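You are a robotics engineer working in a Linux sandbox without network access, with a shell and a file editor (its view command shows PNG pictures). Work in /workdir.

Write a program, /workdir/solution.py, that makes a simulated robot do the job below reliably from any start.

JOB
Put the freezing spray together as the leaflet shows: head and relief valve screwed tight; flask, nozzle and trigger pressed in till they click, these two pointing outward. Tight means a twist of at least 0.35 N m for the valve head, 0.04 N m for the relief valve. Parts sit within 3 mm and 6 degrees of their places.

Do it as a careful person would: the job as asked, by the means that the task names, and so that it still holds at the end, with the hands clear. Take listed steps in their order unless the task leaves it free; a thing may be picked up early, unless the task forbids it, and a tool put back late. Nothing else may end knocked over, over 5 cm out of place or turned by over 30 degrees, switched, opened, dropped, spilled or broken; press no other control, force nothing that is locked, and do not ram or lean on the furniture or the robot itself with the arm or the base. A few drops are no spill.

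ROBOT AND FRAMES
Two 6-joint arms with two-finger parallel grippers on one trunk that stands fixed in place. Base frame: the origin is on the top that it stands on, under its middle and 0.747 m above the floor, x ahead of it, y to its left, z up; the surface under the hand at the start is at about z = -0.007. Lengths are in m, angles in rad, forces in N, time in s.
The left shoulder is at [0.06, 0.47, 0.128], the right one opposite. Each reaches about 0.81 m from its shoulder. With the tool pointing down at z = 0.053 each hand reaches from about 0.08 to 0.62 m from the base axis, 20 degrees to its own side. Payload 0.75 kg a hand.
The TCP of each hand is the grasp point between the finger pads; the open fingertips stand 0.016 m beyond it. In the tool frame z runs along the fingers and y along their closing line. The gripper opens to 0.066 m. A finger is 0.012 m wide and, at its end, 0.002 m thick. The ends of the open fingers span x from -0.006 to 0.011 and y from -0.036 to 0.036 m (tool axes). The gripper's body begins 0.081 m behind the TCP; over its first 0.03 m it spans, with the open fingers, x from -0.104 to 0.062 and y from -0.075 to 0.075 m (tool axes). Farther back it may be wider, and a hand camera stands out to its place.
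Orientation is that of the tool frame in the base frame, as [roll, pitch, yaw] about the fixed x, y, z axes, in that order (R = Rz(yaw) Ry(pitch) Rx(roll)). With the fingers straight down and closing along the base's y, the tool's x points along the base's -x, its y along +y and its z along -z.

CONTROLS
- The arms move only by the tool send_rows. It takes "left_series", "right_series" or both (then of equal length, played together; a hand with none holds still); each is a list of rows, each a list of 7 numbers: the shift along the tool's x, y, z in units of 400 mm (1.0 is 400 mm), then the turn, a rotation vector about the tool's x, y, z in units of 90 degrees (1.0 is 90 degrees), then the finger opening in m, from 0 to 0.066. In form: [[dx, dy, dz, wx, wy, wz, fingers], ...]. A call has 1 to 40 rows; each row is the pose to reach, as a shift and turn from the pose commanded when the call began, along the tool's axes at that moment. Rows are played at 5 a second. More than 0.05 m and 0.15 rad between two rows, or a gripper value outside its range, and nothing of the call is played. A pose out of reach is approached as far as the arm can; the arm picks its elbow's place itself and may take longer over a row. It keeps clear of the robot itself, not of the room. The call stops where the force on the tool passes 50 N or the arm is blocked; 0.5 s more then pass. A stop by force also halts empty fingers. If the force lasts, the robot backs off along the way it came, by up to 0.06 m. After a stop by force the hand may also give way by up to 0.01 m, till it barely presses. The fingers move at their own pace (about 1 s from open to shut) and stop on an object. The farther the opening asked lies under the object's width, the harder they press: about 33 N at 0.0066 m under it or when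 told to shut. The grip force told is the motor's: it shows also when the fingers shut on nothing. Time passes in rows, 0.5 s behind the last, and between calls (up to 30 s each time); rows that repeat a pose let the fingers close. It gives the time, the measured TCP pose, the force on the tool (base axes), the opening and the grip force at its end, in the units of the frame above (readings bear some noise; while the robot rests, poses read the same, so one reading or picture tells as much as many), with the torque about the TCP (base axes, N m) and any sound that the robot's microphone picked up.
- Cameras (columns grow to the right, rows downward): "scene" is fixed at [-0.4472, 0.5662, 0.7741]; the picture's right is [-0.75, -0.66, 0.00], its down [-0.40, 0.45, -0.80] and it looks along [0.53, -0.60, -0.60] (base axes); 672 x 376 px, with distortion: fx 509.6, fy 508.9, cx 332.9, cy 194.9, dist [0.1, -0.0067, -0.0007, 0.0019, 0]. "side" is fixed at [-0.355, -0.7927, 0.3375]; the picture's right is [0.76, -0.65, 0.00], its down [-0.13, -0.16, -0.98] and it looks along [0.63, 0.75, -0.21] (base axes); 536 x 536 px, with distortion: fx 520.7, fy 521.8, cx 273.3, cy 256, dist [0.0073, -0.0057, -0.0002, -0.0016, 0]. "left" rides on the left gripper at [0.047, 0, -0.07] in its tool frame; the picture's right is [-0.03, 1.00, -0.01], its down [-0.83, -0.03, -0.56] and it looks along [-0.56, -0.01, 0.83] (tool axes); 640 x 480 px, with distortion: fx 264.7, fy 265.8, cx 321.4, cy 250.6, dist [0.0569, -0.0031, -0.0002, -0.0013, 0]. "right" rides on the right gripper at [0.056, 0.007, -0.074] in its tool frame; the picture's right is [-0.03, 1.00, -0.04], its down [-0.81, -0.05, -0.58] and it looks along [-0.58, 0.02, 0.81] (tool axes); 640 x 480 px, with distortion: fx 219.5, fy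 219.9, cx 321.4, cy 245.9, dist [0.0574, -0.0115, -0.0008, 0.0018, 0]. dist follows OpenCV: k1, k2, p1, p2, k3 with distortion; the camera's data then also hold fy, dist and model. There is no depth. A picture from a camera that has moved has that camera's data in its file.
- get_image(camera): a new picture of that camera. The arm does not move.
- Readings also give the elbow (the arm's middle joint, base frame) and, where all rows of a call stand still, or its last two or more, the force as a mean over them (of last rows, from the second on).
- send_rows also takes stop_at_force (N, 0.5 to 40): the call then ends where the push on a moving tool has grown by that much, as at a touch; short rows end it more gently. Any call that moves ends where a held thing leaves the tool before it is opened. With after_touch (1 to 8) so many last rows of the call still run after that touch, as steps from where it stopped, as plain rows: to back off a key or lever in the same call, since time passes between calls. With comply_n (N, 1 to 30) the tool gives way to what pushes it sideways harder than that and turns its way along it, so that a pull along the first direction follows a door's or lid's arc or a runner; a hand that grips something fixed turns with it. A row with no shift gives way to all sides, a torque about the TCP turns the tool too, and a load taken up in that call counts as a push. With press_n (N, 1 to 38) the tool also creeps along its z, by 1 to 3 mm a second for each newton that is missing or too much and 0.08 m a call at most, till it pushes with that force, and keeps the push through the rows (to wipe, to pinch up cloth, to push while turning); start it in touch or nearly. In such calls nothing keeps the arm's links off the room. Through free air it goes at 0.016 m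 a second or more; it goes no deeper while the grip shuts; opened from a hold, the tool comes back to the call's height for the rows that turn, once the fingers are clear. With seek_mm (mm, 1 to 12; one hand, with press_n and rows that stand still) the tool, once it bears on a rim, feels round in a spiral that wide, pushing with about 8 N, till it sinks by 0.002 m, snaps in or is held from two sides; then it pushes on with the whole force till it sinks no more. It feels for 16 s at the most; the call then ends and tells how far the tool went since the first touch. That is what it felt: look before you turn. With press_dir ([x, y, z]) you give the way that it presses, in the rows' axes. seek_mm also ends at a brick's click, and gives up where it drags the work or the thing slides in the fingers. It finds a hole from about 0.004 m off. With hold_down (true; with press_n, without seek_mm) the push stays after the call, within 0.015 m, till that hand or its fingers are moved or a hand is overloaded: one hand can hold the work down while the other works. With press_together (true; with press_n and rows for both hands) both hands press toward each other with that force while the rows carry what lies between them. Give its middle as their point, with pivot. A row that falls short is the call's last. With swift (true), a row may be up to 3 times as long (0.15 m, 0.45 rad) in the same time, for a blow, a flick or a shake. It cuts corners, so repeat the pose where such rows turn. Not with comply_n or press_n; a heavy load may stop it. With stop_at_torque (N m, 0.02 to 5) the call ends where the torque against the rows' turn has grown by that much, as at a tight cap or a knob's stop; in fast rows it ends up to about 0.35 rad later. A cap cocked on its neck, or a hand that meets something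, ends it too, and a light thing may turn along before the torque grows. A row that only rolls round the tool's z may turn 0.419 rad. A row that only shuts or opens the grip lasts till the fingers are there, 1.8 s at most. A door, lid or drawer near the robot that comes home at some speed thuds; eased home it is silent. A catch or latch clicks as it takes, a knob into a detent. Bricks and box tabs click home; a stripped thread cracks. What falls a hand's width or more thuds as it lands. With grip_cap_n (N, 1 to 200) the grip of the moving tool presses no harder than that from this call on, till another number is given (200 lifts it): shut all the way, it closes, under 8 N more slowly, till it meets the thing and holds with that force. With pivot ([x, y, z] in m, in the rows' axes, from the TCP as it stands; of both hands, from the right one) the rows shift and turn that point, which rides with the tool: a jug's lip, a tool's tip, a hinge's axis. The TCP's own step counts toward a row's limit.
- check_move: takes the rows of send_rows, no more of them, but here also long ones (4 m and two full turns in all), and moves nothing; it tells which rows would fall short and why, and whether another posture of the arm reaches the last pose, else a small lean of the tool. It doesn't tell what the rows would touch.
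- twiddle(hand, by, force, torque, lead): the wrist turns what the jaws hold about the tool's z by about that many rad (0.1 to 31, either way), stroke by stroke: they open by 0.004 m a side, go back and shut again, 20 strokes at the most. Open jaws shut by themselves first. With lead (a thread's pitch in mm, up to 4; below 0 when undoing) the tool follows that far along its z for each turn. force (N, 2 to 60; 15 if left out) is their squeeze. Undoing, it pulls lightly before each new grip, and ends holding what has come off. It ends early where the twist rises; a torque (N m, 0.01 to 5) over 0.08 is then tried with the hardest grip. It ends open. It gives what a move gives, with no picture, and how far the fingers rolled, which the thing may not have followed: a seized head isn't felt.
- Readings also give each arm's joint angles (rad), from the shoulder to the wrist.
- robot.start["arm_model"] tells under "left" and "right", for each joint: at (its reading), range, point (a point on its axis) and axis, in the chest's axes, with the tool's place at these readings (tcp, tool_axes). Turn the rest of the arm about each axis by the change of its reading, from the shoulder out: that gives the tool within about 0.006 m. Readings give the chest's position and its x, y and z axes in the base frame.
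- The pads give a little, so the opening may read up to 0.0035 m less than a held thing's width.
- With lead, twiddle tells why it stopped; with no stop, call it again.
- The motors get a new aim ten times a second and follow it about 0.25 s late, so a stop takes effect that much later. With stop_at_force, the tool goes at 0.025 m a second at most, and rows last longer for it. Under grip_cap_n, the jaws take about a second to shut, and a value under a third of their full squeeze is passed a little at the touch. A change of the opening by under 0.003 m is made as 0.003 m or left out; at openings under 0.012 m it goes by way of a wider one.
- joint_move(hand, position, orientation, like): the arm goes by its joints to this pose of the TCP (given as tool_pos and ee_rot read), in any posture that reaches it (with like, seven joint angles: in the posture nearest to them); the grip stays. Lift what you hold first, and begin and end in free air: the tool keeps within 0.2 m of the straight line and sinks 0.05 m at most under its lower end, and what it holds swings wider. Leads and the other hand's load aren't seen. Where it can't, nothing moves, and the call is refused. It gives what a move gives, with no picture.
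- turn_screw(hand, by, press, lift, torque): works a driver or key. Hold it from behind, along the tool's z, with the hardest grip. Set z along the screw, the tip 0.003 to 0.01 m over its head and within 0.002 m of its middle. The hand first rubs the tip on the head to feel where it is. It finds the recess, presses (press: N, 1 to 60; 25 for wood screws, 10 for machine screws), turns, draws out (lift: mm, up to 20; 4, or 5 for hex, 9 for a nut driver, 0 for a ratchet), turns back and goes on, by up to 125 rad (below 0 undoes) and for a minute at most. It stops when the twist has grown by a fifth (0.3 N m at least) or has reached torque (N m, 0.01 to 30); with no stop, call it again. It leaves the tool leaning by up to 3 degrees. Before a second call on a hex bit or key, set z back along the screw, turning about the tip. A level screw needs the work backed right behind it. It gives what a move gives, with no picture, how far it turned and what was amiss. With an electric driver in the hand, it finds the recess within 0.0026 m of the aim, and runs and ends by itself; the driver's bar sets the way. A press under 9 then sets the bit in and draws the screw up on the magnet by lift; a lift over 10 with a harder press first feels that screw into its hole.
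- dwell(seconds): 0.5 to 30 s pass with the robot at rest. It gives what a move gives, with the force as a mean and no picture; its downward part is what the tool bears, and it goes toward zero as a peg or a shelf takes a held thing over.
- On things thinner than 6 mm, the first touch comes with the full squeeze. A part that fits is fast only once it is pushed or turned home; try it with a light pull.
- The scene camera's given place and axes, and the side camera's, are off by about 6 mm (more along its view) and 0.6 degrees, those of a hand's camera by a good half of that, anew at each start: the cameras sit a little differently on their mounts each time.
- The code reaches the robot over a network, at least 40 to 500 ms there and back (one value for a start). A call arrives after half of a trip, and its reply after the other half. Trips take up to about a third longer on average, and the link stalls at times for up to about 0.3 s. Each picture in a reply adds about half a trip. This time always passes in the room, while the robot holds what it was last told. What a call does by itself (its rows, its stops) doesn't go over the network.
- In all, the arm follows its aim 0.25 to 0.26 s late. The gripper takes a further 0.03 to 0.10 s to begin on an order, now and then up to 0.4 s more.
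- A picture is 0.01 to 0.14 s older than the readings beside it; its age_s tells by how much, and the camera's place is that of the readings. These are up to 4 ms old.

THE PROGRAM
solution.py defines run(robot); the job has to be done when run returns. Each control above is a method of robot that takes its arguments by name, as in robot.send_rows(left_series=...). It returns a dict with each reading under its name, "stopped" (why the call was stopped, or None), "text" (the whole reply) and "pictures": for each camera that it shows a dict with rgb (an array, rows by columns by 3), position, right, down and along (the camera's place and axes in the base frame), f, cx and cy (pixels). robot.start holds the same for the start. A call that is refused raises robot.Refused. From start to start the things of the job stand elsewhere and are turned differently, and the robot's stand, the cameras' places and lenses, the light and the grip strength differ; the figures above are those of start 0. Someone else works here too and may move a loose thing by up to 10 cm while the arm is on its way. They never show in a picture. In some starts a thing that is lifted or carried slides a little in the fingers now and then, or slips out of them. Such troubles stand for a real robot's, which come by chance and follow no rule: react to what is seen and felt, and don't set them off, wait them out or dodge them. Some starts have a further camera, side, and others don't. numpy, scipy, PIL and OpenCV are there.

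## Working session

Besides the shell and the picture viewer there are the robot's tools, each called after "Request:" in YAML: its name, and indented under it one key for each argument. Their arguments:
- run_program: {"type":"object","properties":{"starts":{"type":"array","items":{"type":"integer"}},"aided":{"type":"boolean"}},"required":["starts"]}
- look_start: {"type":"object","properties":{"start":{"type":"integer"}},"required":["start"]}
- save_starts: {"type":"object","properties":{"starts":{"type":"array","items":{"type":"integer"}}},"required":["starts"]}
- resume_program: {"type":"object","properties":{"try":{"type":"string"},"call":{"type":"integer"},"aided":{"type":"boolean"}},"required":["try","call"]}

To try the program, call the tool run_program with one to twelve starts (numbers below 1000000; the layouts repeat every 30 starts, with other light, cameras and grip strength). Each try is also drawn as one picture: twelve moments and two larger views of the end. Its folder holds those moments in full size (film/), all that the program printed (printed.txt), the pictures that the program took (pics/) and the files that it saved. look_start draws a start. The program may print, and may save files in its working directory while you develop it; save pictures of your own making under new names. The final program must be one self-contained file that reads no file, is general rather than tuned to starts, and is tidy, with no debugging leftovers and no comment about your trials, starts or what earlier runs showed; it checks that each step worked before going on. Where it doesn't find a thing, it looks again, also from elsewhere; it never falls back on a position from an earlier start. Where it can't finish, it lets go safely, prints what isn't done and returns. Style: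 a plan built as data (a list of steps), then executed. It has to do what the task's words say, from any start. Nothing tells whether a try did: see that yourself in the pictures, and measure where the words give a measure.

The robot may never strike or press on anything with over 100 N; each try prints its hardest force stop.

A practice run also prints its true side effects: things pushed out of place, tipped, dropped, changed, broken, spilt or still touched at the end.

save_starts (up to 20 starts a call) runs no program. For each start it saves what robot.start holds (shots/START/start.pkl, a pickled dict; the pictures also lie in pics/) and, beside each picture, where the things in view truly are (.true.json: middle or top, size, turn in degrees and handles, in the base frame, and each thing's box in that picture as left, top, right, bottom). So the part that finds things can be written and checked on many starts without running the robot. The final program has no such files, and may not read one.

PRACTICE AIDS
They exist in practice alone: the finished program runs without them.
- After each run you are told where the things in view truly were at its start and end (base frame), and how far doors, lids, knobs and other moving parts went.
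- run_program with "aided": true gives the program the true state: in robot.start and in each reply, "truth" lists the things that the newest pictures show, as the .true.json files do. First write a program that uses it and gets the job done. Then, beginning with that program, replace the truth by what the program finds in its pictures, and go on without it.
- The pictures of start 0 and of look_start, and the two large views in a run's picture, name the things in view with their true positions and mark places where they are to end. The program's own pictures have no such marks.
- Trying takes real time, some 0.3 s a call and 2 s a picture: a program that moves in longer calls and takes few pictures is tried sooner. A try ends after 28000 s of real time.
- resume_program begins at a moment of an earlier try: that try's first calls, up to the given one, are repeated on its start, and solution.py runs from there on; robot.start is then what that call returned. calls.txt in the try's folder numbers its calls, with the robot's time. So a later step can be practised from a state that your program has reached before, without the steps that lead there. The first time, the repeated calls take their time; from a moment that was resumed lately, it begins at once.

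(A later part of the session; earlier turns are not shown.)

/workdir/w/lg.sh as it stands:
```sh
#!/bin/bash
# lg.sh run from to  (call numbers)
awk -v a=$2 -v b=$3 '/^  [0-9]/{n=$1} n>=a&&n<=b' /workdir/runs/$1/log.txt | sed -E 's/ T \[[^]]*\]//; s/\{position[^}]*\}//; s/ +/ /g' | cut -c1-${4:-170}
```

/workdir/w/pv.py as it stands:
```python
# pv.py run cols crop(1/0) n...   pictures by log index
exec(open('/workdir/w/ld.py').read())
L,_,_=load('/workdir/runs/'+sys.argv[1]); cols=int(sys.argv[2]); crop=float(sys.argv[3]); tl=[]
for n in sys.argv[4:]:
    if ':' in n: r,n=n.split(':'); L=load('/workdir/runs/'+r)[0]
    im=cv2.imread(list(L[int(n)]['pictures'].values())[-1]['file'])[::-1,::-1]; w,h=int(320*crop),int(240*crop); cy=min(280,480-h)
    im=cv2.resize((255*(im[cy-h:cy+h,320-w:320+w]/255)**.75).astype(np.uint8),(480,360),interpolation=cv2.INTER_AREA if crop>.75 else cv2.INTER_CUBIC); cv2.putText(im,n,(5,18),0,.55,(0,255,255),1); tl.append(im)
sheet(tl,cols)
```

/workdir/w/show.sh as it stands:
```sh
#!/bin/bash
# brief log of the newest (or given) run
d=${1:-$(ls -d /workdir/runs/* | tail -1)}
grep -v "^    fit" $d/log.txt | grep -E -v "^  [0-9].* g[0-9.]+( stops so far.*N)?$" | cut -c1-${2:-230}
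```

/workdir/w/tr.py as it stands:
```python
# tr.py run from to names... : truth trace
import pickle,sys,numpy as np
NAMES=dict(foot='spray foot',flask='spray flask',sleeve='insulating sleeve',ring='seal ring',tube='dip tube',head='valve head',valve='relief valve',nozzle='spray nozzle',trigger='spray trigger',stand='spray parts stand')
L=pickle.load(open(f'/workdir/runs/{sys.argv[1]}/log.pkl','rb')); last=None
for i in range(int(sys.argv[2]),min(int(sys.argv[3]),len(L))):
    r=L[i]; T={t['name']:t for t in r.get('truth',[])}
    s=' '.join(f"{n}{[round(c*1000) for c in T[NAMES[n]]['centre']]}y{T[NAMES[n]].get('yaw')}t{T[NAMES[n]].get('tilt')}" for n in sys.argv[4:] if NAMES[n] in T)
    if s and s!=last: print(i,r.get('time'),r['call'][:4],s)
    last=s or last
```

```bash
cd /workdir && cat > w/sh.sh <<'EOF'
#!/bin/bash
# compact log: sh.sh run [width]
/workdir/w/show.sh /workdir/runs/$1 400 | sed -E 's/ z\[[^>]*>//; s/ T \[[^]]*\]//; s/ F \[[^]]*\]//; s/ +/ /g; s/the (right|left) tool went since the first touch//; s/; the commanded pose is now the measured one//' | awk '/^turn/{printf "%s ",$4; t=1; next} /^true *$/{next} /^search [a-z]* 8 True/{next} {if(t)print ""; t=0; print}' | grep -v "^true [a-z]*\[[^]]*\]y[-0-9]*t[0-9]*$" | cut -c1-${2:-130}
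EOF
chmod +x w/sh.sh; for s in 7 19; do echo --- $s; w/sh.sh 043_start$s | head -32; done
```

```text
--- 7
== 0 survey call 0 real 0 k 0.970
== 1 set_foot call 21 real 185 k 0.928
in hand foot swing 0 [ 0.8 18.1 0.2] [ 1.4 -0.1] op -1.7
sink left -0.6 False
seen 
== 2 mount flask call 50 real 235 k 0.932
in hand flask swing -0 [ 0.1 0. -0.4] [0.4 0.3] op -0.5
 80 t137.7 {right: 2} [ 90.4 -44. 118.4] op31.0 g32.8 heard: snap
sink left -0.4 True
seen flask[-0. -0. 0.]t0 / flask[ 0. 0. -0.5]y23t0 
== 3 mount sleeve call 86 real 278 k 0.935
in hand sleeve swing 0 [ 0.3 -0.1 0.3] [0.1 0.3] op -0.9
sink left -2.4 False
seen sleeve[-0.1 0.2 -0.6]t0 / sleeve[-1. 0.1 0.2]y-40t0 
== 4 mount ring call 144 real 351 k 0.935
ring est [71.6 94.4 8.3] [-0.9 -0.5] true [71. 95. 6.8] [-0. 0.]
in hand ring swing -94 [ 0.3 0.3 -1.3] [-10.8 0.8] op -7.5
## Setback (lay the seal ring round the neck): the ring does not show in the fingers
== None recover call 164 real 392 k 0.934
search ring 1 False [-1. 0.3 12.8] 178 <ring [0.104, -0.048, 0.115] yNone tNone z0.132>
== 4 mount ring call 169 real 398 k 0.934
search ring 8 False [-1. 0.3 12.8] 178 <ring [0.104, -0.048, 0.115] yNone tNone z0.132>
search ring 10 False [-1. 0.3 12.8] 178 <ring [0.104, -0.048, 0.115] yNone tNone z0.132>
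## Setback (lay the seal ring round the neck): not found: ring
== None recover call 208 real 448 k 0.934
search ring 1 False [-1. 0.3 12.8] 178 <ring [0.104, -0.048, 0.115] yNone tNone z0.132>
== 4 mount ring call 212 real 452 k 0.934
search ring 8 False [-1. 0.3 12.8] 178 <ring [0.104, -0.048, 0.115] yNone tNone z0.132>
search ring 10 False [-1. 0.3 12.8] 178 <ring [0.104, -0.048, 0.115] yNone tNone z0.132>
## Setback (lay the seal ring round the neck): not found: ring
== None recover call 252 real 503 k 0.934
search ring 1 False [-1. 0.3 12.8] 178 <ring [0.104, -0.048, 0.115] yNone tNone z0.132>
--- 19
== 0 survey call 0 real 0 k 0.970
== 1 set_foot call 21 real 167 k 0.963
in hand foot swing 0 [ -1.7 -18.1 -1.6] [-4.9 2. ] op -1.9
sink left 6.2 False
## Setback (stand the foot where both hands reach it): the foot caught on its way in
== None recover call 54 real 217 k 0.971
 57 t100.9 {left: 10} [141.5 -18. 136.7] op0.0 g25.8 stopped in row 7 (left hand): the held thing left the tool
== 1 set_foot call 57 real 221 k 0.971
## Setback (stand the foot where both hands reach it): the foot does not show in the fingers
== None recover call 69 real 233 k 0.971
search foot 1 True [193. -14.5 -5. ] 0 <foot [0.188, -0.018, 0.004] y-58.0 t0
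== 1 set_foot call 73 real 236 k 0.971
in hand foot swing -0 [ 0.3 -17. 2. ] [0.5 0.4] op -1.9
sink left 3.1 False
seen 
== 2 mount flask call 114 real 280 k 0.969
in hand flask swing 15 [ 0.4 -0. -0.3] [ 0.2 -0.3] op -0.5
sink left 11.7 False
## Setback (press the flask into the foot): the flask caught on its way in
== None recover call 155 real 325 k 0.968
== 2 mount flask call 158 real 328 k 0.968
sink left 1.1 False
 177 t245.2 {left: 3} [132.6 -21.2 115.3] op32.1 g33.5 heard: snap
seen flask[ 0.1 0. -0.1]t0 / flask[0. 0. 0.3]y-4t0 
== 3 mount sleeve call 183 real 356 k 0.969
in hand sleeve swing -0 [ 0.6 -0.1 0.1] [0.1 0.2] op -1.7
sink left -1.5 False
seen sleeve[ 0.3 0.4 -1.2]t1 / sleeve[ 0. 0. -0.2]y-22t0 
== 4 mount ring call 241 real 417 k 0.967
ring est [ 90.4 -182.9 9.5] [1.9 1.1] true [ 91. -182. 7.8] [0. 0.]
in hand ring swing -70 [-1. -0.1 -0.5] [-38.5 -0.7] op -7.0
## Setback (lay the seal ring round the neck): the ring does not show in the fingers
```

```bash
cd /workdir && export OMP_NUM_THREADS=1 OPENBLAS_NUM_THREADS=1; w/lg.sh 043_start7 146 164 110 | grep -v "fit.*\(foot\|flask\|sleeve\|valve\|tube\|nozzle\|stand\)" | sed 's/ F \[[^]]*\]//'; python3 w/tr.py 043_start7 144 166 ring stand trigger | cut -c1-130;  grep "fit.* ring" runs/043_start19/log.txt | sed -n 1,14p | cut -c1-100; grep "fit.* ring" runs/043_start22/log.txt | sed -n 3,14p | cut -c1-100
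```

```text
 146 t225.3 {left: 18} [167. 47.2 98. ] op66.0 g0.0
 fit 147l ring sup0.99 seen0.81 len350 m0.7 [ 0.1 1.4 0. -0. -0.1 0. ]
 148 t227.7 {left: 4} [167.9 47.9 58.7] op60.1 g0.0
 fit 149l ring sup0.97 seen1.00 len493 m1.1 [ 0.2 -0. 0.8 0. -0.1 0. ]
 150 t229.4 {left: 3} [168. 48.4 50.5] op60.1 g0.0
 151 t231.1 {left: 5} [167.4 48.9 29.1] op60.1 g0.1
 fit 152l ring sup0.95 seen0.87 len510 m1.2 [-0.1 0. 0.3 -0. -0.3 0. ]
 153 t232.5 {left: 2} [167.2 49.9 23.9] op60.1 g0.0
 154 t233.6 {left: 2} [167.2 48.9 23.7] op60.1 g0.1
 155 t234.8 {left: 2} [167.7 48.9 24.8] op60.1 g0.1
 156 t236.8 {left: 4} [167.9 49.3 24.8] op36.0 g0.1
 fit 157l ring sup0.99 seen0.90 len303 m2.4 [ 0.5 2.1 1. 0.5 -0.9 1.5]
ring est [71.6 94.4 8.3] [-0.9 -0.5] true [71. 95. 6.8] [-0. 0.]
 158 t239.1 {left: 6} [168.4 49.8 47.2] op36.0 g0.0
 fit 159l ring sup1.00 seen0.90 len304 m1.1 [ 0.4 0.1 -0.1 0.6 -0.2 -0. ]
in hand ring swing -94 [ 0.3 0.3 -1.3] [-10.8 0.8] op -7.5
 160 t246.5 {left: 31} [113. 16.5 145.8] op36.0 g0.0
 fit 161l ring sup0.83 seen0.89 len284 m6.2 [ 3.5 -2.1 0.8 2.7 2. 0.3]
 162 t249.9 {left: 10} [ 95. -42.7 151.7] op36.0 g0.2
 163 t251.2 {left: 3} [ 94.9 -43.7 140.4] op36.0 g0.1
 fit 164l ring sup0.04 seen0.92 len286 m2.1 [ 1. -0.8 0.6 0.7 0.9 0.1]
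 fit 164l ring sup0.05 seen1.00 len264 m2.4 [ 4. -2.6 6.9 8.3 12.8 -0.2]
true ring[ 3.5 -10.2 25.6]y-93t0
## Setback (lay the seal ring round the neck): the ring does not show in the fingers
== None recover call 164 real 392 k 0.934
144 None get_ ring[165, 40, 13]yNonetNone stand[130, 111, 45]y92.0t0 trigger[91, 188, 36]y-86.0t4
156 236.8 send ring[165, 43, 13]yNonetNone stand[130, 111, 45]y92.0t0 trigger[109, 193, 10]y-124.0t90
158 239.1 send ring[165, 44, 35]yNonetNone stand[130, 111, 45]y92.0t0 trigger[109, 193, 10]y-124.0t90
160 246.5 send ring[110, 9, 133]yNonetNone stand[130, 111, 45]y92.0t0 trigger[109, 193, 10]y-124.0t90
162 249.9 send ring[92, -42, 133]yNonetNone stand[130, 111, 45]y92.0t0 trigger[109, 193, 10]y-124.0t90
163 251.2 send ring[104, -48, 115]yNonetNone stand[130, 111, 45]y92.0t0 trigger[109, 193, 10]y-124.0t90
    fit 24l ring sup0.87 seen0.77 len144 m0.6 [ 1.2 -1.2 -0.5  0.   0.   0.1]
    fit 244r ring sup0.96 seen1.00 len485 m1.1 [-0.6 -0.7  1.3 -0.1 -0.   0. ]
    fit 246r ring sup0.95 seen1.00 len553 m1.3 [-0.4  0.2  0.9 -0.   0.1  0. ]
    fit 251r ring sup0.92 seen1.00 len636 m0.8 [-0.4  0.1  0.3 -0.1  0.1  0. ]
    fit 261r ring sup0.99 seen0.96 len352 m3.6 [-1.7 -2.6  1.8 -1.2  1.9 -2.6]
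    fit 263r ring sup0.06 seen0.90 len331 m1.7 [ 0.5 -0.3 -0.7  0.1 -0.  -0.1]
    fit 263r ring sup0.92 seen0.94 len258 m3.1 [  2.4   0.8  -1.3 -10.   28.5   0.2]
    fit 265r ring sup0.20 seen0.93 len256 m0.6 [-0.  -0.2  0.4 -0.1  0.1 -0. ]
    fit 265r ring sup0.95 seen0.96 len319 m2.8 [ -0.   -0.3   1.7  19.1 -11.3  -4. ]
    fit 271r ring sup0.16 seen0.99 len313 m3.1 [ 0.5  1.1  1.4 -2.3  1.1 -0.1]
    fit 271r ring sup0.32 seen0.65 len154 m4.2 [ -1.2   0.8  -9.7 -33.6  13.1   3.5]
    fit 296r ring sup0.90 seen1.00 len444 m1.3 [-1.7  1.1  0.6  0.2 -0.   0. ]
    fit 298r ring sup0.89 seen1.00 len536 m0.6 [-0.1  0.1  0.4  0.1 -0.1  0. ]
    fit 306r ring sup0.86 seen1.00 len670 m0.9 [ 0.4 -0.1 -0.   0.3 -0.1 -0. ]
    fit 195r ring sup0.90 seen0.80 len330 m0.7 [-0.9  0.7 -0.4  0.   0.   0. ]
    fit 197r ring sup0.96 seen0.79 len393 m0.8 [-0.2  0.2 -0.7  0.  -0.1  0. ]
    fit 201r ring sup0.98 seen0.81 len463 m1.1 [-0.5  0.  -0.5 -0.  -0.2  0. ]
    fit 212r ring sup0.52 seen0.81 len248 m4.2 [-2.4 -0.2 -1.2 -4.8 -4.7 -1.5]
    fit 214r ring sup0.09 seen0.86 len272 m1.0 [ 0.5 -0.4  0.   0.5  0.4 -0.1]
    fit 214r ring sup0.63 seen0.99 len271 m5.5 [  5.3   1.3  -9.8 -11.2  -8.3   2.5]
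    fit 217r ring sup0.01 seen0.99 len271 m0.1 [ 0.  0.  0.  0.  0. -0.]
    fit 217r ring sup0.07 seen0.85 len186 m3.0 [ -4.8   3.6   7.1 -12.4 -15.1   0.1]
    fit 241r ring sup0.90 seen0.80 len340 m0.6 [-0.8  0.1 -0.4  0.  -0.  -0. ]
    fit 243r ring sup0.96 seen0.80 len408 m1.1 [-0.5  0.4 -0.5 -0.  -0.1  0. ]
    fit 254r ring sup0.90 seen0.80 len472 m1.2 [-0.2  0.3 -0.6 -0.1 -0.2  0. ]
    fit 260r ring sup0.94 seen0.94 len324 m3.4 [ 2.2  2.   1.2 -1.1 -2.4  0.8]
```

```bash
cd /workdir && export OMP_NUM_THREADS=1 OPENBLAS_NUM_THREADS=1; sed -i 's/(480,360)/(400,300)/' w/pv.py; python3 w/pv.py 043_start19 4 0.5 261 263 265 271 043_start22:201 212 214 043_start7:161; for a in "19 251 263" "22 201 214"; do set -- $a; w/lg.sh 043_start$1 $2 $3 100 | grep -v fit | sed 's/ F \[[^]]*\]//'; python3 w/tr.py 043_start$1 $2 $3 ring stand | sed 's/yNonetNone//'; done
```

```text
 252 t330.7 {right: 2} [ 216. -183.3 22.7] op61.0 g0.0
 253 t331.6 {right: 2} [ 215.4 -183.7 22.3] op61.0 g0.1
 254 t332.6 {right: 2} [ 215.3 -183.3 22.7] op61.0 g0.0
 255 t333.6 {right: 2} [ 215.3 -183.3 22.7] op61.0 g0.0
 256 t334.5 {right: 2} [ 215.3 -183.3 22.7] op61.0 g0.1
 257 t335.5 {right: 2} [ 215.3 -183.3 22.7] op61.0 g0.0
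 258 t336.4 {right: 2} [ 215. -185.5 22.7] op61.0 g0.1
 259 t337.4 {right: 2} [ 214.8 -184.7 22.6] op61.0 g0.1
 260 t338.8 {right: 4} [ 214. -184.4 22.7] op38.1 g0.0
ring est [ 90.4 -182.9 9.5] [1.9 1.1] true [ 91. -182. 7.8] [0. 0.]
 262 t340.7 {right: 6} [ 215. -186.1 46.3] op38.1 g0.1
in hand ring swing -70 [-1. -0.1 -0.5] [-38.5 -0.7] op -7.0
251 None get_ ring[218, -199, 9] stand[269, -262, 41]y-75.0t0
260 338.8 send ring[217, -201, 9] stand[269, -262, 41]y-75.0t0
262 340.7 send ring[217, -202, 29] stand[269, -262, 41]y-75.0t0
 202 t319.3 {right: 3} [235.5 -69.4 35.6] op61.1 g0.0
 203 t320.5 {right: 2} [234.8 -69.7 35.7] op61.1 g0.1
 204 t321.7 {right: 2} [234.5 -70.2 35. ] op61.1 g0.0
 205 t322.9 {right: 2} [235.7 -68. 36. ] op61.1 g0.1
 206 t324.1 {right: 2} [235.2 -68.9 35.5] op61.1 g0.0
 207 t325.2 {right: 2} [235.2 -69. 35.4] op61.1 g0.0
 208 t326.4 {right: 2} [234.8 -70.2 35.1] op61.1 g0.1
 209 t327.6 {right: 2} [234.2 -70.6 34.9] op61.1 g0.1
 210 t328.8 {right: 2} [234.3 -70.5 34.8] op61.1 g0.1
 211 t330.4 {right: 4} [234.5 -70.5 35.8] op38.1 g0.1
ring est [111.8 -70.9 6.4] [-4.5 4.8] true [114. -70. 7.8] [0. 0.]
 213 t332.9 {right: 6} [231.5 -74.6 50.5] op38.1 g0.0
in hand ring swing 46 [ 6.5 2.3 20.5] [-29. -2.8] op -7.3
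201 None get_ ring[233, -79, 11] stand[215, -153, 44]y-128.0t0
202 319.3 send ring[233, -79, 11] stand[215, -152, 44]y-128.0t0
205 322.9 send ring[233, -78, 11] stand[215, -152, 44]y-128.0t0
213 332.9 send ring[233, -79, 11] stand[215, -153, 44]y-128.0t0
```

View /workdir/w/a.png

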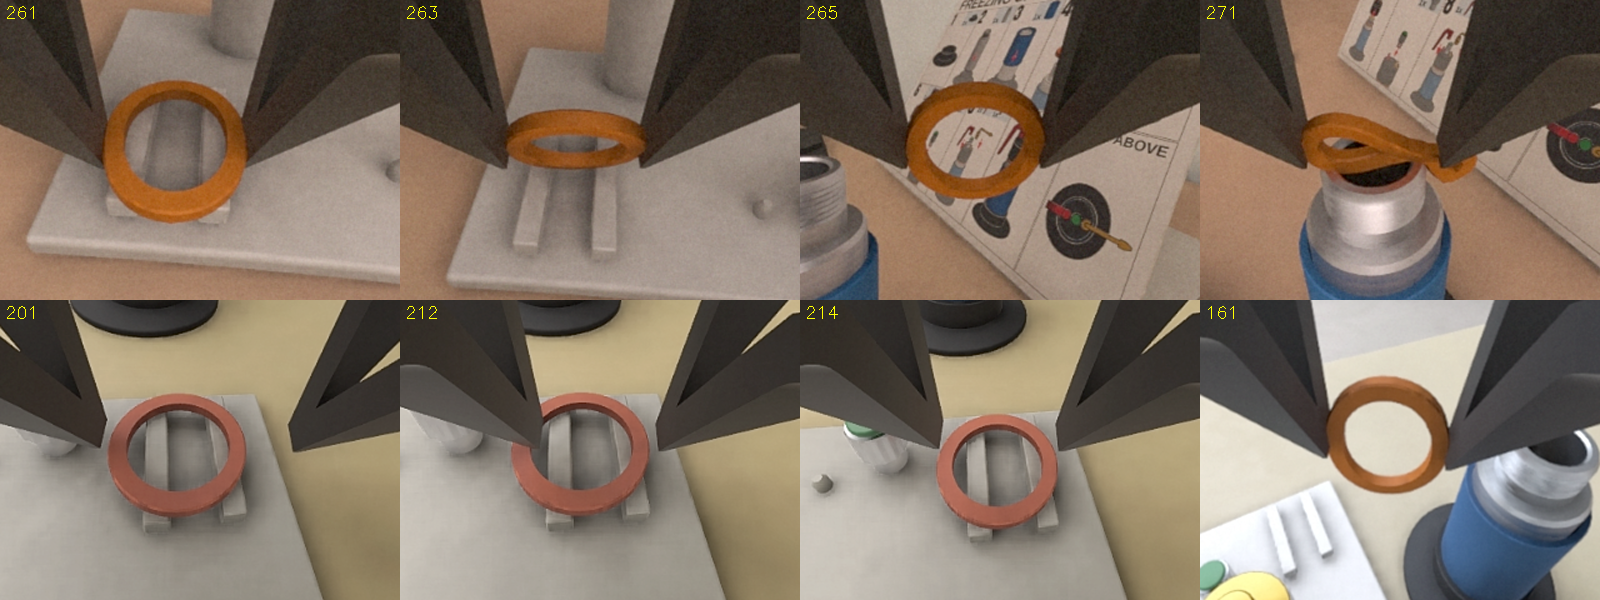

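```bash
cd /workdir && wc -l lib/*.py && cat lib/i_handling.py
```

```text
   98 lib/a_geometry.py
  164 lib/b_solids.py
   77 lib/c_shapes.py
  141 lib/d_pictures.py
  175 lib/e_belief.py
  112 lib/f_fitting.py
  229 lib/g_world.py
  158 lib/h_arm.py
  430 lib/i_handling.py
  330 lib/j_job.py
 1914 total


# ---------------------------------------------------------------- handling the parts

@dataclass(frozen=True)
class Part:
    """Where a part goes and how it is held; lengths in mm."""

    on: str              # what carries it in the end
    seat: tuple          # its place on that
    entry: float         # how far over its place it begins to engage
    tips: float          # how high on it the fingertips take hold
    width: float         # how wide it is there
    squash: float = 1    # the share of that width which a soft part keeps in the fingers
    wall: float = 0      # the radius of the wall by which a soft part is taken
    lean: float = 0      # how far the hand leans, for room or for reach
    thread: float = 0    # how far over its place it rests until it is screwed down
    clicks: bool = False
    ledge: tuple = None  # the finger opening and height at which it can be pushed from above


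PARTS = {
    "foot": Part("spot", (0, 0, 0), 5, 12, 6.4, squash=0.7, wall=27.4),
    "flask": Part("foot", (0, 0, 8), 18, 107, 33.7, clicks=True, ledge=(37, 104.9)),
    "sleeve": Part("flask", (0, 0, 17.9), 109, 53, 55.3),
    "ring": Part("flask", (0, 0, 104.9), 23, -2.5, 46.6, squash=0.84, lean=10 * DEG),
    "tube": Part("flask", (0, 0, 34.3), 93, 98, 12.8, lean=12 * DEG),
    "head": Part("flask", (0, 0, 109.2), 32, 13, 51.2, thread=7.5),
    "valve": Part("head", (0, 0, 36.5), 9, 15, 17, thread=3.2),
    "trigger": Part("head", (-PEG_OFFSET, 0, 38.2), 11, 5, 13.8, clicks=True, ledge=(0, 22)),
    "nozzle": Part("head", (PEG_OFFSET, 0, 38.2), 11, 21.7, 5.4, clicks=True, ledge=(8, 20.8)),
}

PARKED = (0.18, 0.38, 0.22)
ROUNDS = ([PARKED, (0.18, 0.28, 0.22), (0.18, 0.18, 0.22), (0.18, 0.08, 0.22)],
          [(0.28, 0.42, 0.29), (0.28, 0.3, 0.29), (0.28, 0.14, 0.29), (0.08, 0.22, 0.22),
           (0.08, 0.31, 0.22)])
SEARCH_ORDER = ("foot", "ring", "valve", "stand", "head", "tube", "nozzle", "trigger", "sleeve",
                "flask")


class Handler:
    """Finds, takes, carries and seats parts."""

    def __init__(self, robot):
        self.robot, self.reply = robot, robot.start
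        self.world = World(robot.start)
        self.things = self.world.things
        self.arms = [Arm(self, side) for side in self.world.tools]
        self.spot = Node(self.world.belief, self.world.table)
        self.mounted = []
        self.steadying = None
        self.source = None
        self.clicked = False

    def call(self, control, **arguments):
        try:
            self.reply = getattr(self.robot, control)(**arguments)
        except self.robot.Refused as refusal:
            raise Setback(f"a move was refused: {refusal}") from refusal
        self.world.read(self.reply)
        self.clicked |= any(word in str(self.reply.get("heard")) for word in ("snap", "click"))
        return self.reply

    def load(self, arm):
        return next((thing for thing in self.things.values() if thing.parent is arm.tool), None)

    def carrier(self, name):
        return self.things.get(PARTS[name].on, self.spot)

    def seat(self, name, over=0.0):
        """A part's place on its carrier, pointing outward."""
        place = PARTS[name].seat
        return turned(frame((place + over * Z) * self.world.mm), bearing(place))

    def hand_at(self, pose, height, yaw, lean=0.0):
        """The hand facing yaw, with its fingertips so many mm up the axis of a pose."""
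        axes = pointing(yaw - bearing(pose[:3, 0]), lean)
        return pose @ frame(height * self.world.mm * Z, axes) @ frame(-TIPS)

    # Looking

    def look(self, arm, *names):
        """Take a picture, and tell for each thing how far it shows where it is believed to be."""
        view = arm.view()
        return {name: self.world.observe(self.things[name], view, 0.2) for name in names}

    def review(self, arm, wanted):
        """Check what lies loose in sight, search for what has moved, and tell if one thing shows."""
        view, seen = arm.view(), []
        for name in SEARCH_ORDER:
            thing = self.things[name]
            if thing.parent is self.world.table or name == wanted:
                thing.loosen(spread([1, 1, 0], [0, 0, 0 if thing.round else 1]))
                merit = self.world.observe(thing, view, 0.25 if name == wanted else 0.5)
                if merit > 0 or (merit < -0.15 or name == wanted) and self.locate([name], [view]):
                    seen.append(name)
        return wanted in seen

    def lose(self, name):
        self.things[name].parent = None
        raise Setback(f"the {name} is not where it was")

    def lost(self):
        return [name for name in SEARCH_ORDER if not self.things[name].parent]

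    def locate(self, names, views):
        found = [self.world.locate(self.things[name], views) for name in names]
        for thing in (self.things[name] for name in ("ring", "valve") if name in names):
            if thing.parent and self.things["stand"].parent:
                floor = self.world.floor_under(thing.pose, thing.shape.points)
                thing.tie(frame(floor * self.world.mm * Z), spread([np.inf, np.inf, 0.5], np.inf))
        self.world.read(self.reply)
        return all(found)

    def find(self, *names):
        """Look over the table with the free hands, and again from elsewhere, till these are found."""
        for stations in ROUNDS:
            views = []
            for arm in self.arms:
                if arm is not self.steadying and not self.load(arm):
                    self.make_way(arm)
                    arm.fingers = WIDE_OPEN
                    for station in stations:
                        self.travel(arm, arm.station(*station))
                        views.append(arm.view())
            self.locate(self.lost(), views)
            missing = [name for name in names if not self.things[name].parent]
            if not missing:
                return
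        raise Setback("not found: " + ", ".join(missing))

    # Moving

    def travel(self, arm, goal):
        """Take the hand and its load to a goal, or over it, on a taut line over everything."""
        start, load, count = arm.pose, self.load(arm), 36
        relief = self.world.relief(arm.tool, load)
        bodies = [arm.tool.body(), arm.tool.body(opening=arm.fingers)]
        bodies += [self.world.body(load)] if load else []
        points = apply(inverse(start), np.vstack([b.world(b.shape.points) for b in bodies]))
        swing = (arm.swing(goal) - arm.swing(start)) * np.r_[0, 0, 0, Z]
        way, routes = twist_between(start, nudged(goal, -swing)), []
        for pace in (1, 3, 1 / 3):
            poses = [nudged(nudged(start, way * share), swing * share ** pace)
                     for share in np.linspace(0, 1, count + 1)]
            heights = [pose[2, 3] + max(relief.lack(apply(pose, points), 0.016).max() + 0.012, 0)
                       for pose in poses]
            routes.append((max(heights) + 0.02 * (pace != 1), poses, np.array(heights)))
        _, poses, heights = min(routes, key=lambda route: route[0])
        corners = sorted(ConvexHull([*enumerate(heights), (0, -1), (count, -1)]).vertices)[:-2]
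        route = [shifted(poses[i], (np.interp(i, corners, heights[corners]) - poses[i][2, 3]) * Z)
                 for i in sorted({*corners, *range(0, count, 9)})]
        if route[0][2, 3] > start[2, 3] + 0.002:
            arm.move(route[0], step=0.012)
        arm.move(*route[1:])

    def make_way(self, arm):
        for other in self.arms:
            if other is not arm and other is not self.steadying:
                self.park(other)

    def parked(self, arm):
        return norm((arm.pose - arm.station(*PARKED))[:3, 3]) < 0.03

    def park(self, arm):
        if not self.parked(arm):
            self.travel(arm, arm.station(*PARKED))

    def roomiest(self, arm, name, poses):
        """Of some poses of the hand on a part, the one with most room that is not far swung."""
        relief = self.world.relief(arm.tool, self.things[name])
        hand = arm.tool.body(opening=self.gape(name)).shape.points * MM

        def cost(pose):
            crowding = sum(ramp(relief.lack(apply(pose, hand), margin), -margin, 0).sum()
                           * (0.004 / margin) ** 2 for margin in (0.004, 0.01, 0.024))
            return crowding + arm.swing(pose) ** 2 / 2 + 1e6 * (arm.tool.joints_for(pose) is None)

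        return min(poses, key=cost)

    # Taking

    def gape(self, name):
        return min(PARTS[name].width * self.world.mm + 0.016, WIDE_OPEN)

    def grasp(self, arm, name):
        """The hand's pose on a part, in the part's frame."""
        part, thing = PARTS[name], self.things[name]
        yaws, tips, lean = arm.inward + np.arange(-150, 151, 15) * DEG, part.tips, part.lean
        middle = thing.pose
        if name in ("nozzle", "trigger"):
            yaws = [bearing(-thing.pose[:3, 0])]
            if arm.tool.joints_for(self.hand_at(thing.pose, part.tips, yaws[0])) is None:
                yaws = [bearing(thing.pose[:3, 0])]
        elif name == "ring" and thing.local[2, 3] > 0.012:
            stand = self.world.body(self.things["stand"])
            yaws = bearing(stand.pose[:3, 1]) + np.array([-6, 0, 6, 174, 180, 186]) * DEG
            off_bars = np.clip(RESTS[name][0] - stand.local(middle[:3, 3])[0], -3, 3)
            middle = shifted(middle, off_bars * self.world.mm * stand.pose[:3, 0])
        elif name == "ring":
            tips, lean = 0.5, 0
        poses = [self.hand_at(middle, tips, yaw, lean) @ frame(wall * self.world.mm * Y)
                 for yaw in yaws for wall in {part.wall, -part.wall}]
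        return inverse(thing.pose) @ self.roomiest(arm, name, poses)

    def pick(self, arm, name):
        part, thing = PARTS[name], self.things[name]
        arm.fingers = WIDE_OPEN
        for _ in range(3):
            grasp, believed = self.grasp(arm, name), thing.pose
            self.travel(arm, arm.within_reach(shifted(believed @ grasp, 0.075 * Z)))
            if not self.review(arm, name):
                self.lose(name)
            if norm(twist_between(believed, thing.pose) / spread(12, 12)) < 1:
                break
        arm.fingers = self.gape(name)
        arm.move(shifted(thing.pose @ grasp, 0.034 * Z), step=0.02)
        if self.look(arm, name)[name] < 0:
            self.lose(name)
        arm.settle(shifted(thing.pose @ grasp, 0.026 * Z), leeway=FAIR)
        arm.move(shifted(thing.pose @ grasp, 0.003 * Z), step=0.008)
        thing.loosen(spread([1, 1, 0], 0))
        if self.look(arm, name)[name] < -0.1:
            self.lose(name)
        arm.settle(thing.pose @ grasp, leeway=spread(0.8, 1))
        self.source = thing.pose
        width = part.width * part.squash * self.world.mm
        arm.grip(width if name == "ring" else 0)
        if not -0.004 < arm.tool.opening - width < 0.002:
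            arm.grip(self.gape(name))
            thing.loosen(spread([3, 3, 0], 0))
            raise Setback(f"the fingers missed the {name}")
        spin = (bearing(arm.pose[:3, 1]) - bearing(thing.pose[:3, 1])) * thing.round
        held = inverse(arm.pose) @ turned(thing.pose, spin)
        held[1, 3] *= part.squash
        thing.put(arm.tool, held, spread(1, [1, 2, 4 if name in SQUASHED else 1.5]))
        self.look(arm, name)
        arm.move(shifted(arm.pose, 0.025 * Z), step=0.008)
        self.check_hold(arm, name)

    def check_hold(self, arm, name, *others):
        """See how a part lies in the fingers now, for it may have slid; tell how the others show."""
        thing, view = self.things[name], arm.view()
        for slide in (spread([0.7, 0.2, 0.7], [0.4, 1.5, 0.4]), spread([4, 1, 5], [2, 10, 3])):
            thing.loosen(slide)
            if self.world.observe(thing, view, 0.2) > 0:
                return {other: self.world.observe(self.things[other], view, 0.2) for other in others}
        if name == "ring":
            thing.parent = None
        raise Setback(f"the {name} does not show in the fingers")

    # Seating

    def place(self, arm, name, yaw=None):
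        """Carry the held part over its place and lower it till it bears or clicks."""
        part, thing, mm = PARTS[name], self.things[name], self.world.mm
        carrier, seat = self.carrier(name), self.seat(name)
        if name not in ("nozzle", "trigger"):
            poses = [pose @ inverse(thing.local) for pose in all_turns(carrier.pose @ seat, 36)]
            best = (self.roomiest(arm, name, poses) if yaw is None else
                    max(poses, key=lambda pose: pose[:3, 1] @ pointing(yaw)[:, 1]))
            seat = inverse(carrier.pose) @ best @ thing.local

        def goal(over):
            return carrier.pose @ shifted(seat, over * mm * Z) @ inverse(thing.local)

        self.size_up(arm, name, goal(part.entry + 14))
        self.travel(arm, goal(part.entry + 14))
        arm.settle(goal(part.entry + 6), thing.local[:3, 3], ROUGH)
        self.check_hold(arm, name, *self.mounted)
        if name == "ring":
            self.slip_on(arm, lambda over: goal(part.entry + over))
            return
        arm.settle(goal(part.entry + 3), thing.local[:3, 3], ROUGH if name == "foot" else FINE)
        self.clicked = False
        left = self.sink(arm, goal(part.thread))
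        if part.on == "head" and left > 0.002 and not self.clicked:
            self.feel_in(arm)
            left = (arm.pose - goal(part.thread))[2, 3]
        if left > 0.005 and not self.clicked:
            self.things["foot"].loosen(spread([1, 1, 0], 0))
            raise Setback(f"the {name} caught on its way in")
        if part.clicks:
            self.press(arm, 24 if name == "trigger" else 40)

    def slip_on(self, arm, goal):
        """Level the ring while the other hand looks on, and let it go round on top of the neck."""
        ring, onlooker = self.things["ring"], next(other for other in self.arms if other is not arm)
        neck = self.world.body(self.things["flask"]).world(RIM * Z)
        axes = pointing(bearing(neck - onlooker.tool.shoulder))
        self.travel(onlooker, frame(neck, axes) @ frame([0.22, 0, -0.02], rot(-25 * DEG * Y)))
        for over in (6, 3):
            ring.loosen(spread([1, 0.2, 1], [1, 8, 0]))
            self.look(onlooker, *self.mounted, "ring")
            arm.settle(goal(over), ring.local[:3, 3])
            self.check_hold(arm, "ring", *self.mounted)
        arm.settle(goal(0), ring.local[:3, 3], spread([0.6, 0.6, 1.5], 2))
        for slack in (-3, 1.5):
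            arm.grip((PARTS["ring"].width + slack) * self.world.mm)
        arm.move(goal(-13), step=0.004)
        self.park(onlooker)

    def bed_ring(self, arm):
        """Brush the ring off the neck's rim if it hangs there, and centre it on the shoulder."""
        ring, flask, mm = self.things["ring"], self.things["flask"], self.world.mm
        for _ in range(3):
            if (ring.local - self.seat("ring"))[2, 3] < 0.005:
                break
            high = unit((flask.pose[:3, 3] - ring.pose[:3, 3] - 0.02 * ring.pose[:3, 2]) * [1, 1, 0])
            yaw = arm.inward + wrap(2 * (bearing(high) + np.pi / 2 - arm.inward)) / 2
            self.travel(arm, self.hand_at(flask.pose, RIM + 18, yaw))
            self.look(arm, *self.mounted, "ring")
            arm.grip(0)
            for out, up in ((0, 8), (4, 1.3), (11, 1.3), (14, 1.3), (17, 1.3)):
                arm.settle(shifted(self.hand_at(flask.pose, RIM + up, yaw), out * mm * high),
                           leeway=spread(0.7, 1))
            self.set_on("ring", 0)
            self.inspect(arm, "ring")
        yaw = arm.inward + np.pi / 4
        self.travel(arm, self.hand_at(flask.pose, RIM, yaw))
        self.look(arm, *self.mounted)
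        arm.move(self.hand_at(flask.pose, 109, yaw) @ frame(TIPS * X), step=0.01)
        for angle in (np.pi / 2, 0):
            self.look(arm, *self.mounted)
            arm.settle(self.hand_at(flask.pose, 105.6, yaw + angle - np.pi / 2) @ frame(TIPS * X),
                       leeway=spread(0.6, 1.5))
            arm.roll(0, (PARTS["ring"].width - 3) * mm)
            arm.roll(angle, WIDE_OPEN)
        self.set_on("ring", 0)
        self.inspect(arm, "ring")

    def size_up(self, arm, name, above):
        """Stop beside the way down, where the held part does not hide the spray, and look."""
        if not self.mounted:
            return
        side = np.sign(above[:3, 1] @ (arm.pose - above)[:3, 3])
        self.travel(arm, arm.within_reach(shifted(above, above[:3, :2] @ [0.02, 0.06 * side] * [1, 1, 0])))
        foot = self.things["foot"]
        for stray in (1, 6):
            foot.loosen(spread([stray, stray, 0], 0))
            if max(self.check_hold(arm, name, *self.mounted).values()) > 0.15:
                return
        if not self.steadying:
            foot.parent = None
        raise Setback("the spray is not where it was")

    def sink(self, arm, goal):
        """Lower the hand in short steps till it bears on something; tell how far it is from the goal."""
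        top = height = (arm.pose - goal)[2, 3]
        stalls = 0
        while height > -0.002 and stalls < (2 if height < 0.003 else 3) and not self.clicked:
            step = 0.01 if 0.014 < height < top - 0.03 else 0.003
            arm.creep(shifted(goal, (height - step) * Z), 3 * stalls)
            before, height = height, (arm.pose - goal)[2, 3]
            stalls = stalls + 1 if before - height < 0.001 else 0
        return height

    def feel_in(self, arm):
        """Let a part that bears on the rim of its peg feel its way on."""
        self.call("send_rows", press_n=8, seek_mm=3, **{arm.side + "_series": [[0] * 7] * 3})
        arm.anchor()

    def press(self, arm, most):
        """Press down ever harder till it clicks, or the hand wanders."""
        start = arm.pose
        try:
            for force in range(12, most + 1, 4):
                if self.clicked or norm((arm.pose - start)[:3, 3] / [0.003, 0.003, 0.008]) > 1:
                    break
                arm.bear(force)
        except Setback:
            arm.anchor()
        arm.bear(0)

    def let_go(self, arm, name):
        """Open the fingers on a part that is in its place."""
        arm.grip(self.gape(name))
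        self.set_on(name, PARTS[name].thread)

    def set_on(self, name, over):
        """Believe a part to be about this far over its place."""
        thing, carrier = self.things[name], self.carrier(name)
        local = inverse(carrier.pose) @ thing.pose
        if name == "foot":
            thing.put(self.world.table, frame([*thing.pose[:2, 3], 0]), spread([3, 3, 0.3], 0))
        else:
            seat = turned(frame(self.seat(name, over)[:3, 3]), bearing(local[:3, 0]))
            sigmas = spread([2, 2, 9], [9, 9, 0]) if name == "ring" else spread([1, 1, 3], [1, 1, 4])
            thing.put(carrier, seat, sigmas)
            self.things["foot"].loosen(spread([1, 1, 0], 0))

    def push_home(self, arm, name):
        """Push a part the rest of its way with the fingertips."""
        part, thing = PARTS[name], self.things[name]
        yaw, seat = arm.inward + arm.swing(arm.pose), self.seat(name)
        rise = max((thing.local - seat)[2, 3], 0) + 0.026
        self.travel(arm, shifted(self.hand_at(thing.parent.pose @ seat, part.ledge[1], yaw), rise * Z))
        self.look(arm, *self.mounted, name)
        arm.grip(part.ledge[0] * self.world.mm)
        goal = self.hand_at(thing.parent.pose @ seat, part.ledge[1], yaw)
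        arm.settle(shifted(goal, (rise - 0.002 if part.ledge[0] else rise - 0.02) * Z))
        self.sink(arm, goal)
        self.press(arm, 44)
        arm.move(shifted(arm.pose, 0.01 * Z), step=0.008)

    def inspect(self, arm, *names):
        """Look at the spray from the side, if need be from several, till these parts show."""
        centre = self.things["foot"].pose[:3, 3]
        top = max(body.world(body.shape.points)[:, 2].max()
                  for body in (self.world.body(self.things[n]) for n in (*self.mounted, *names)))
        unseen = set(names)
        for swing in (0, 0.5, -0.3):
            yaw = bearing(centre - arm.tool.shoulder) - arm.sign * swing
            self.travel(arm, frame([*centre[:2], max(top + 0.03, 0.17)], pointing(yaw)) @ frame(0.09 * X))
            if arm.fingers < WIDE_OPEN:
                arm.grip(WIDE_OPEN)
            merits = self.look(arm, *dict.fromkeys([*self.mounted, *names]))
            unseen -= {name for name in names if merits[name] > 0}
            if not unseen:
                break
        return unseen

    def misplaced(self, name, over=0.0):
        """Whether a part is seen farther from its place than it may be."""
        thing = self.things[name]
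        miss = twist_between(self.seat(name, over), thing.local)
        middle = carried(miss[:, None], PARTS[name].tips * self.world.mm * Z)[:3, 0]
        turn = miss[3:] if name in ("nozzle", "trigger") else turn_onto(Z, thing.local[:3, 2])
        return norm(middle) > 0.003 or norm(turn) > 6 * DEG
```

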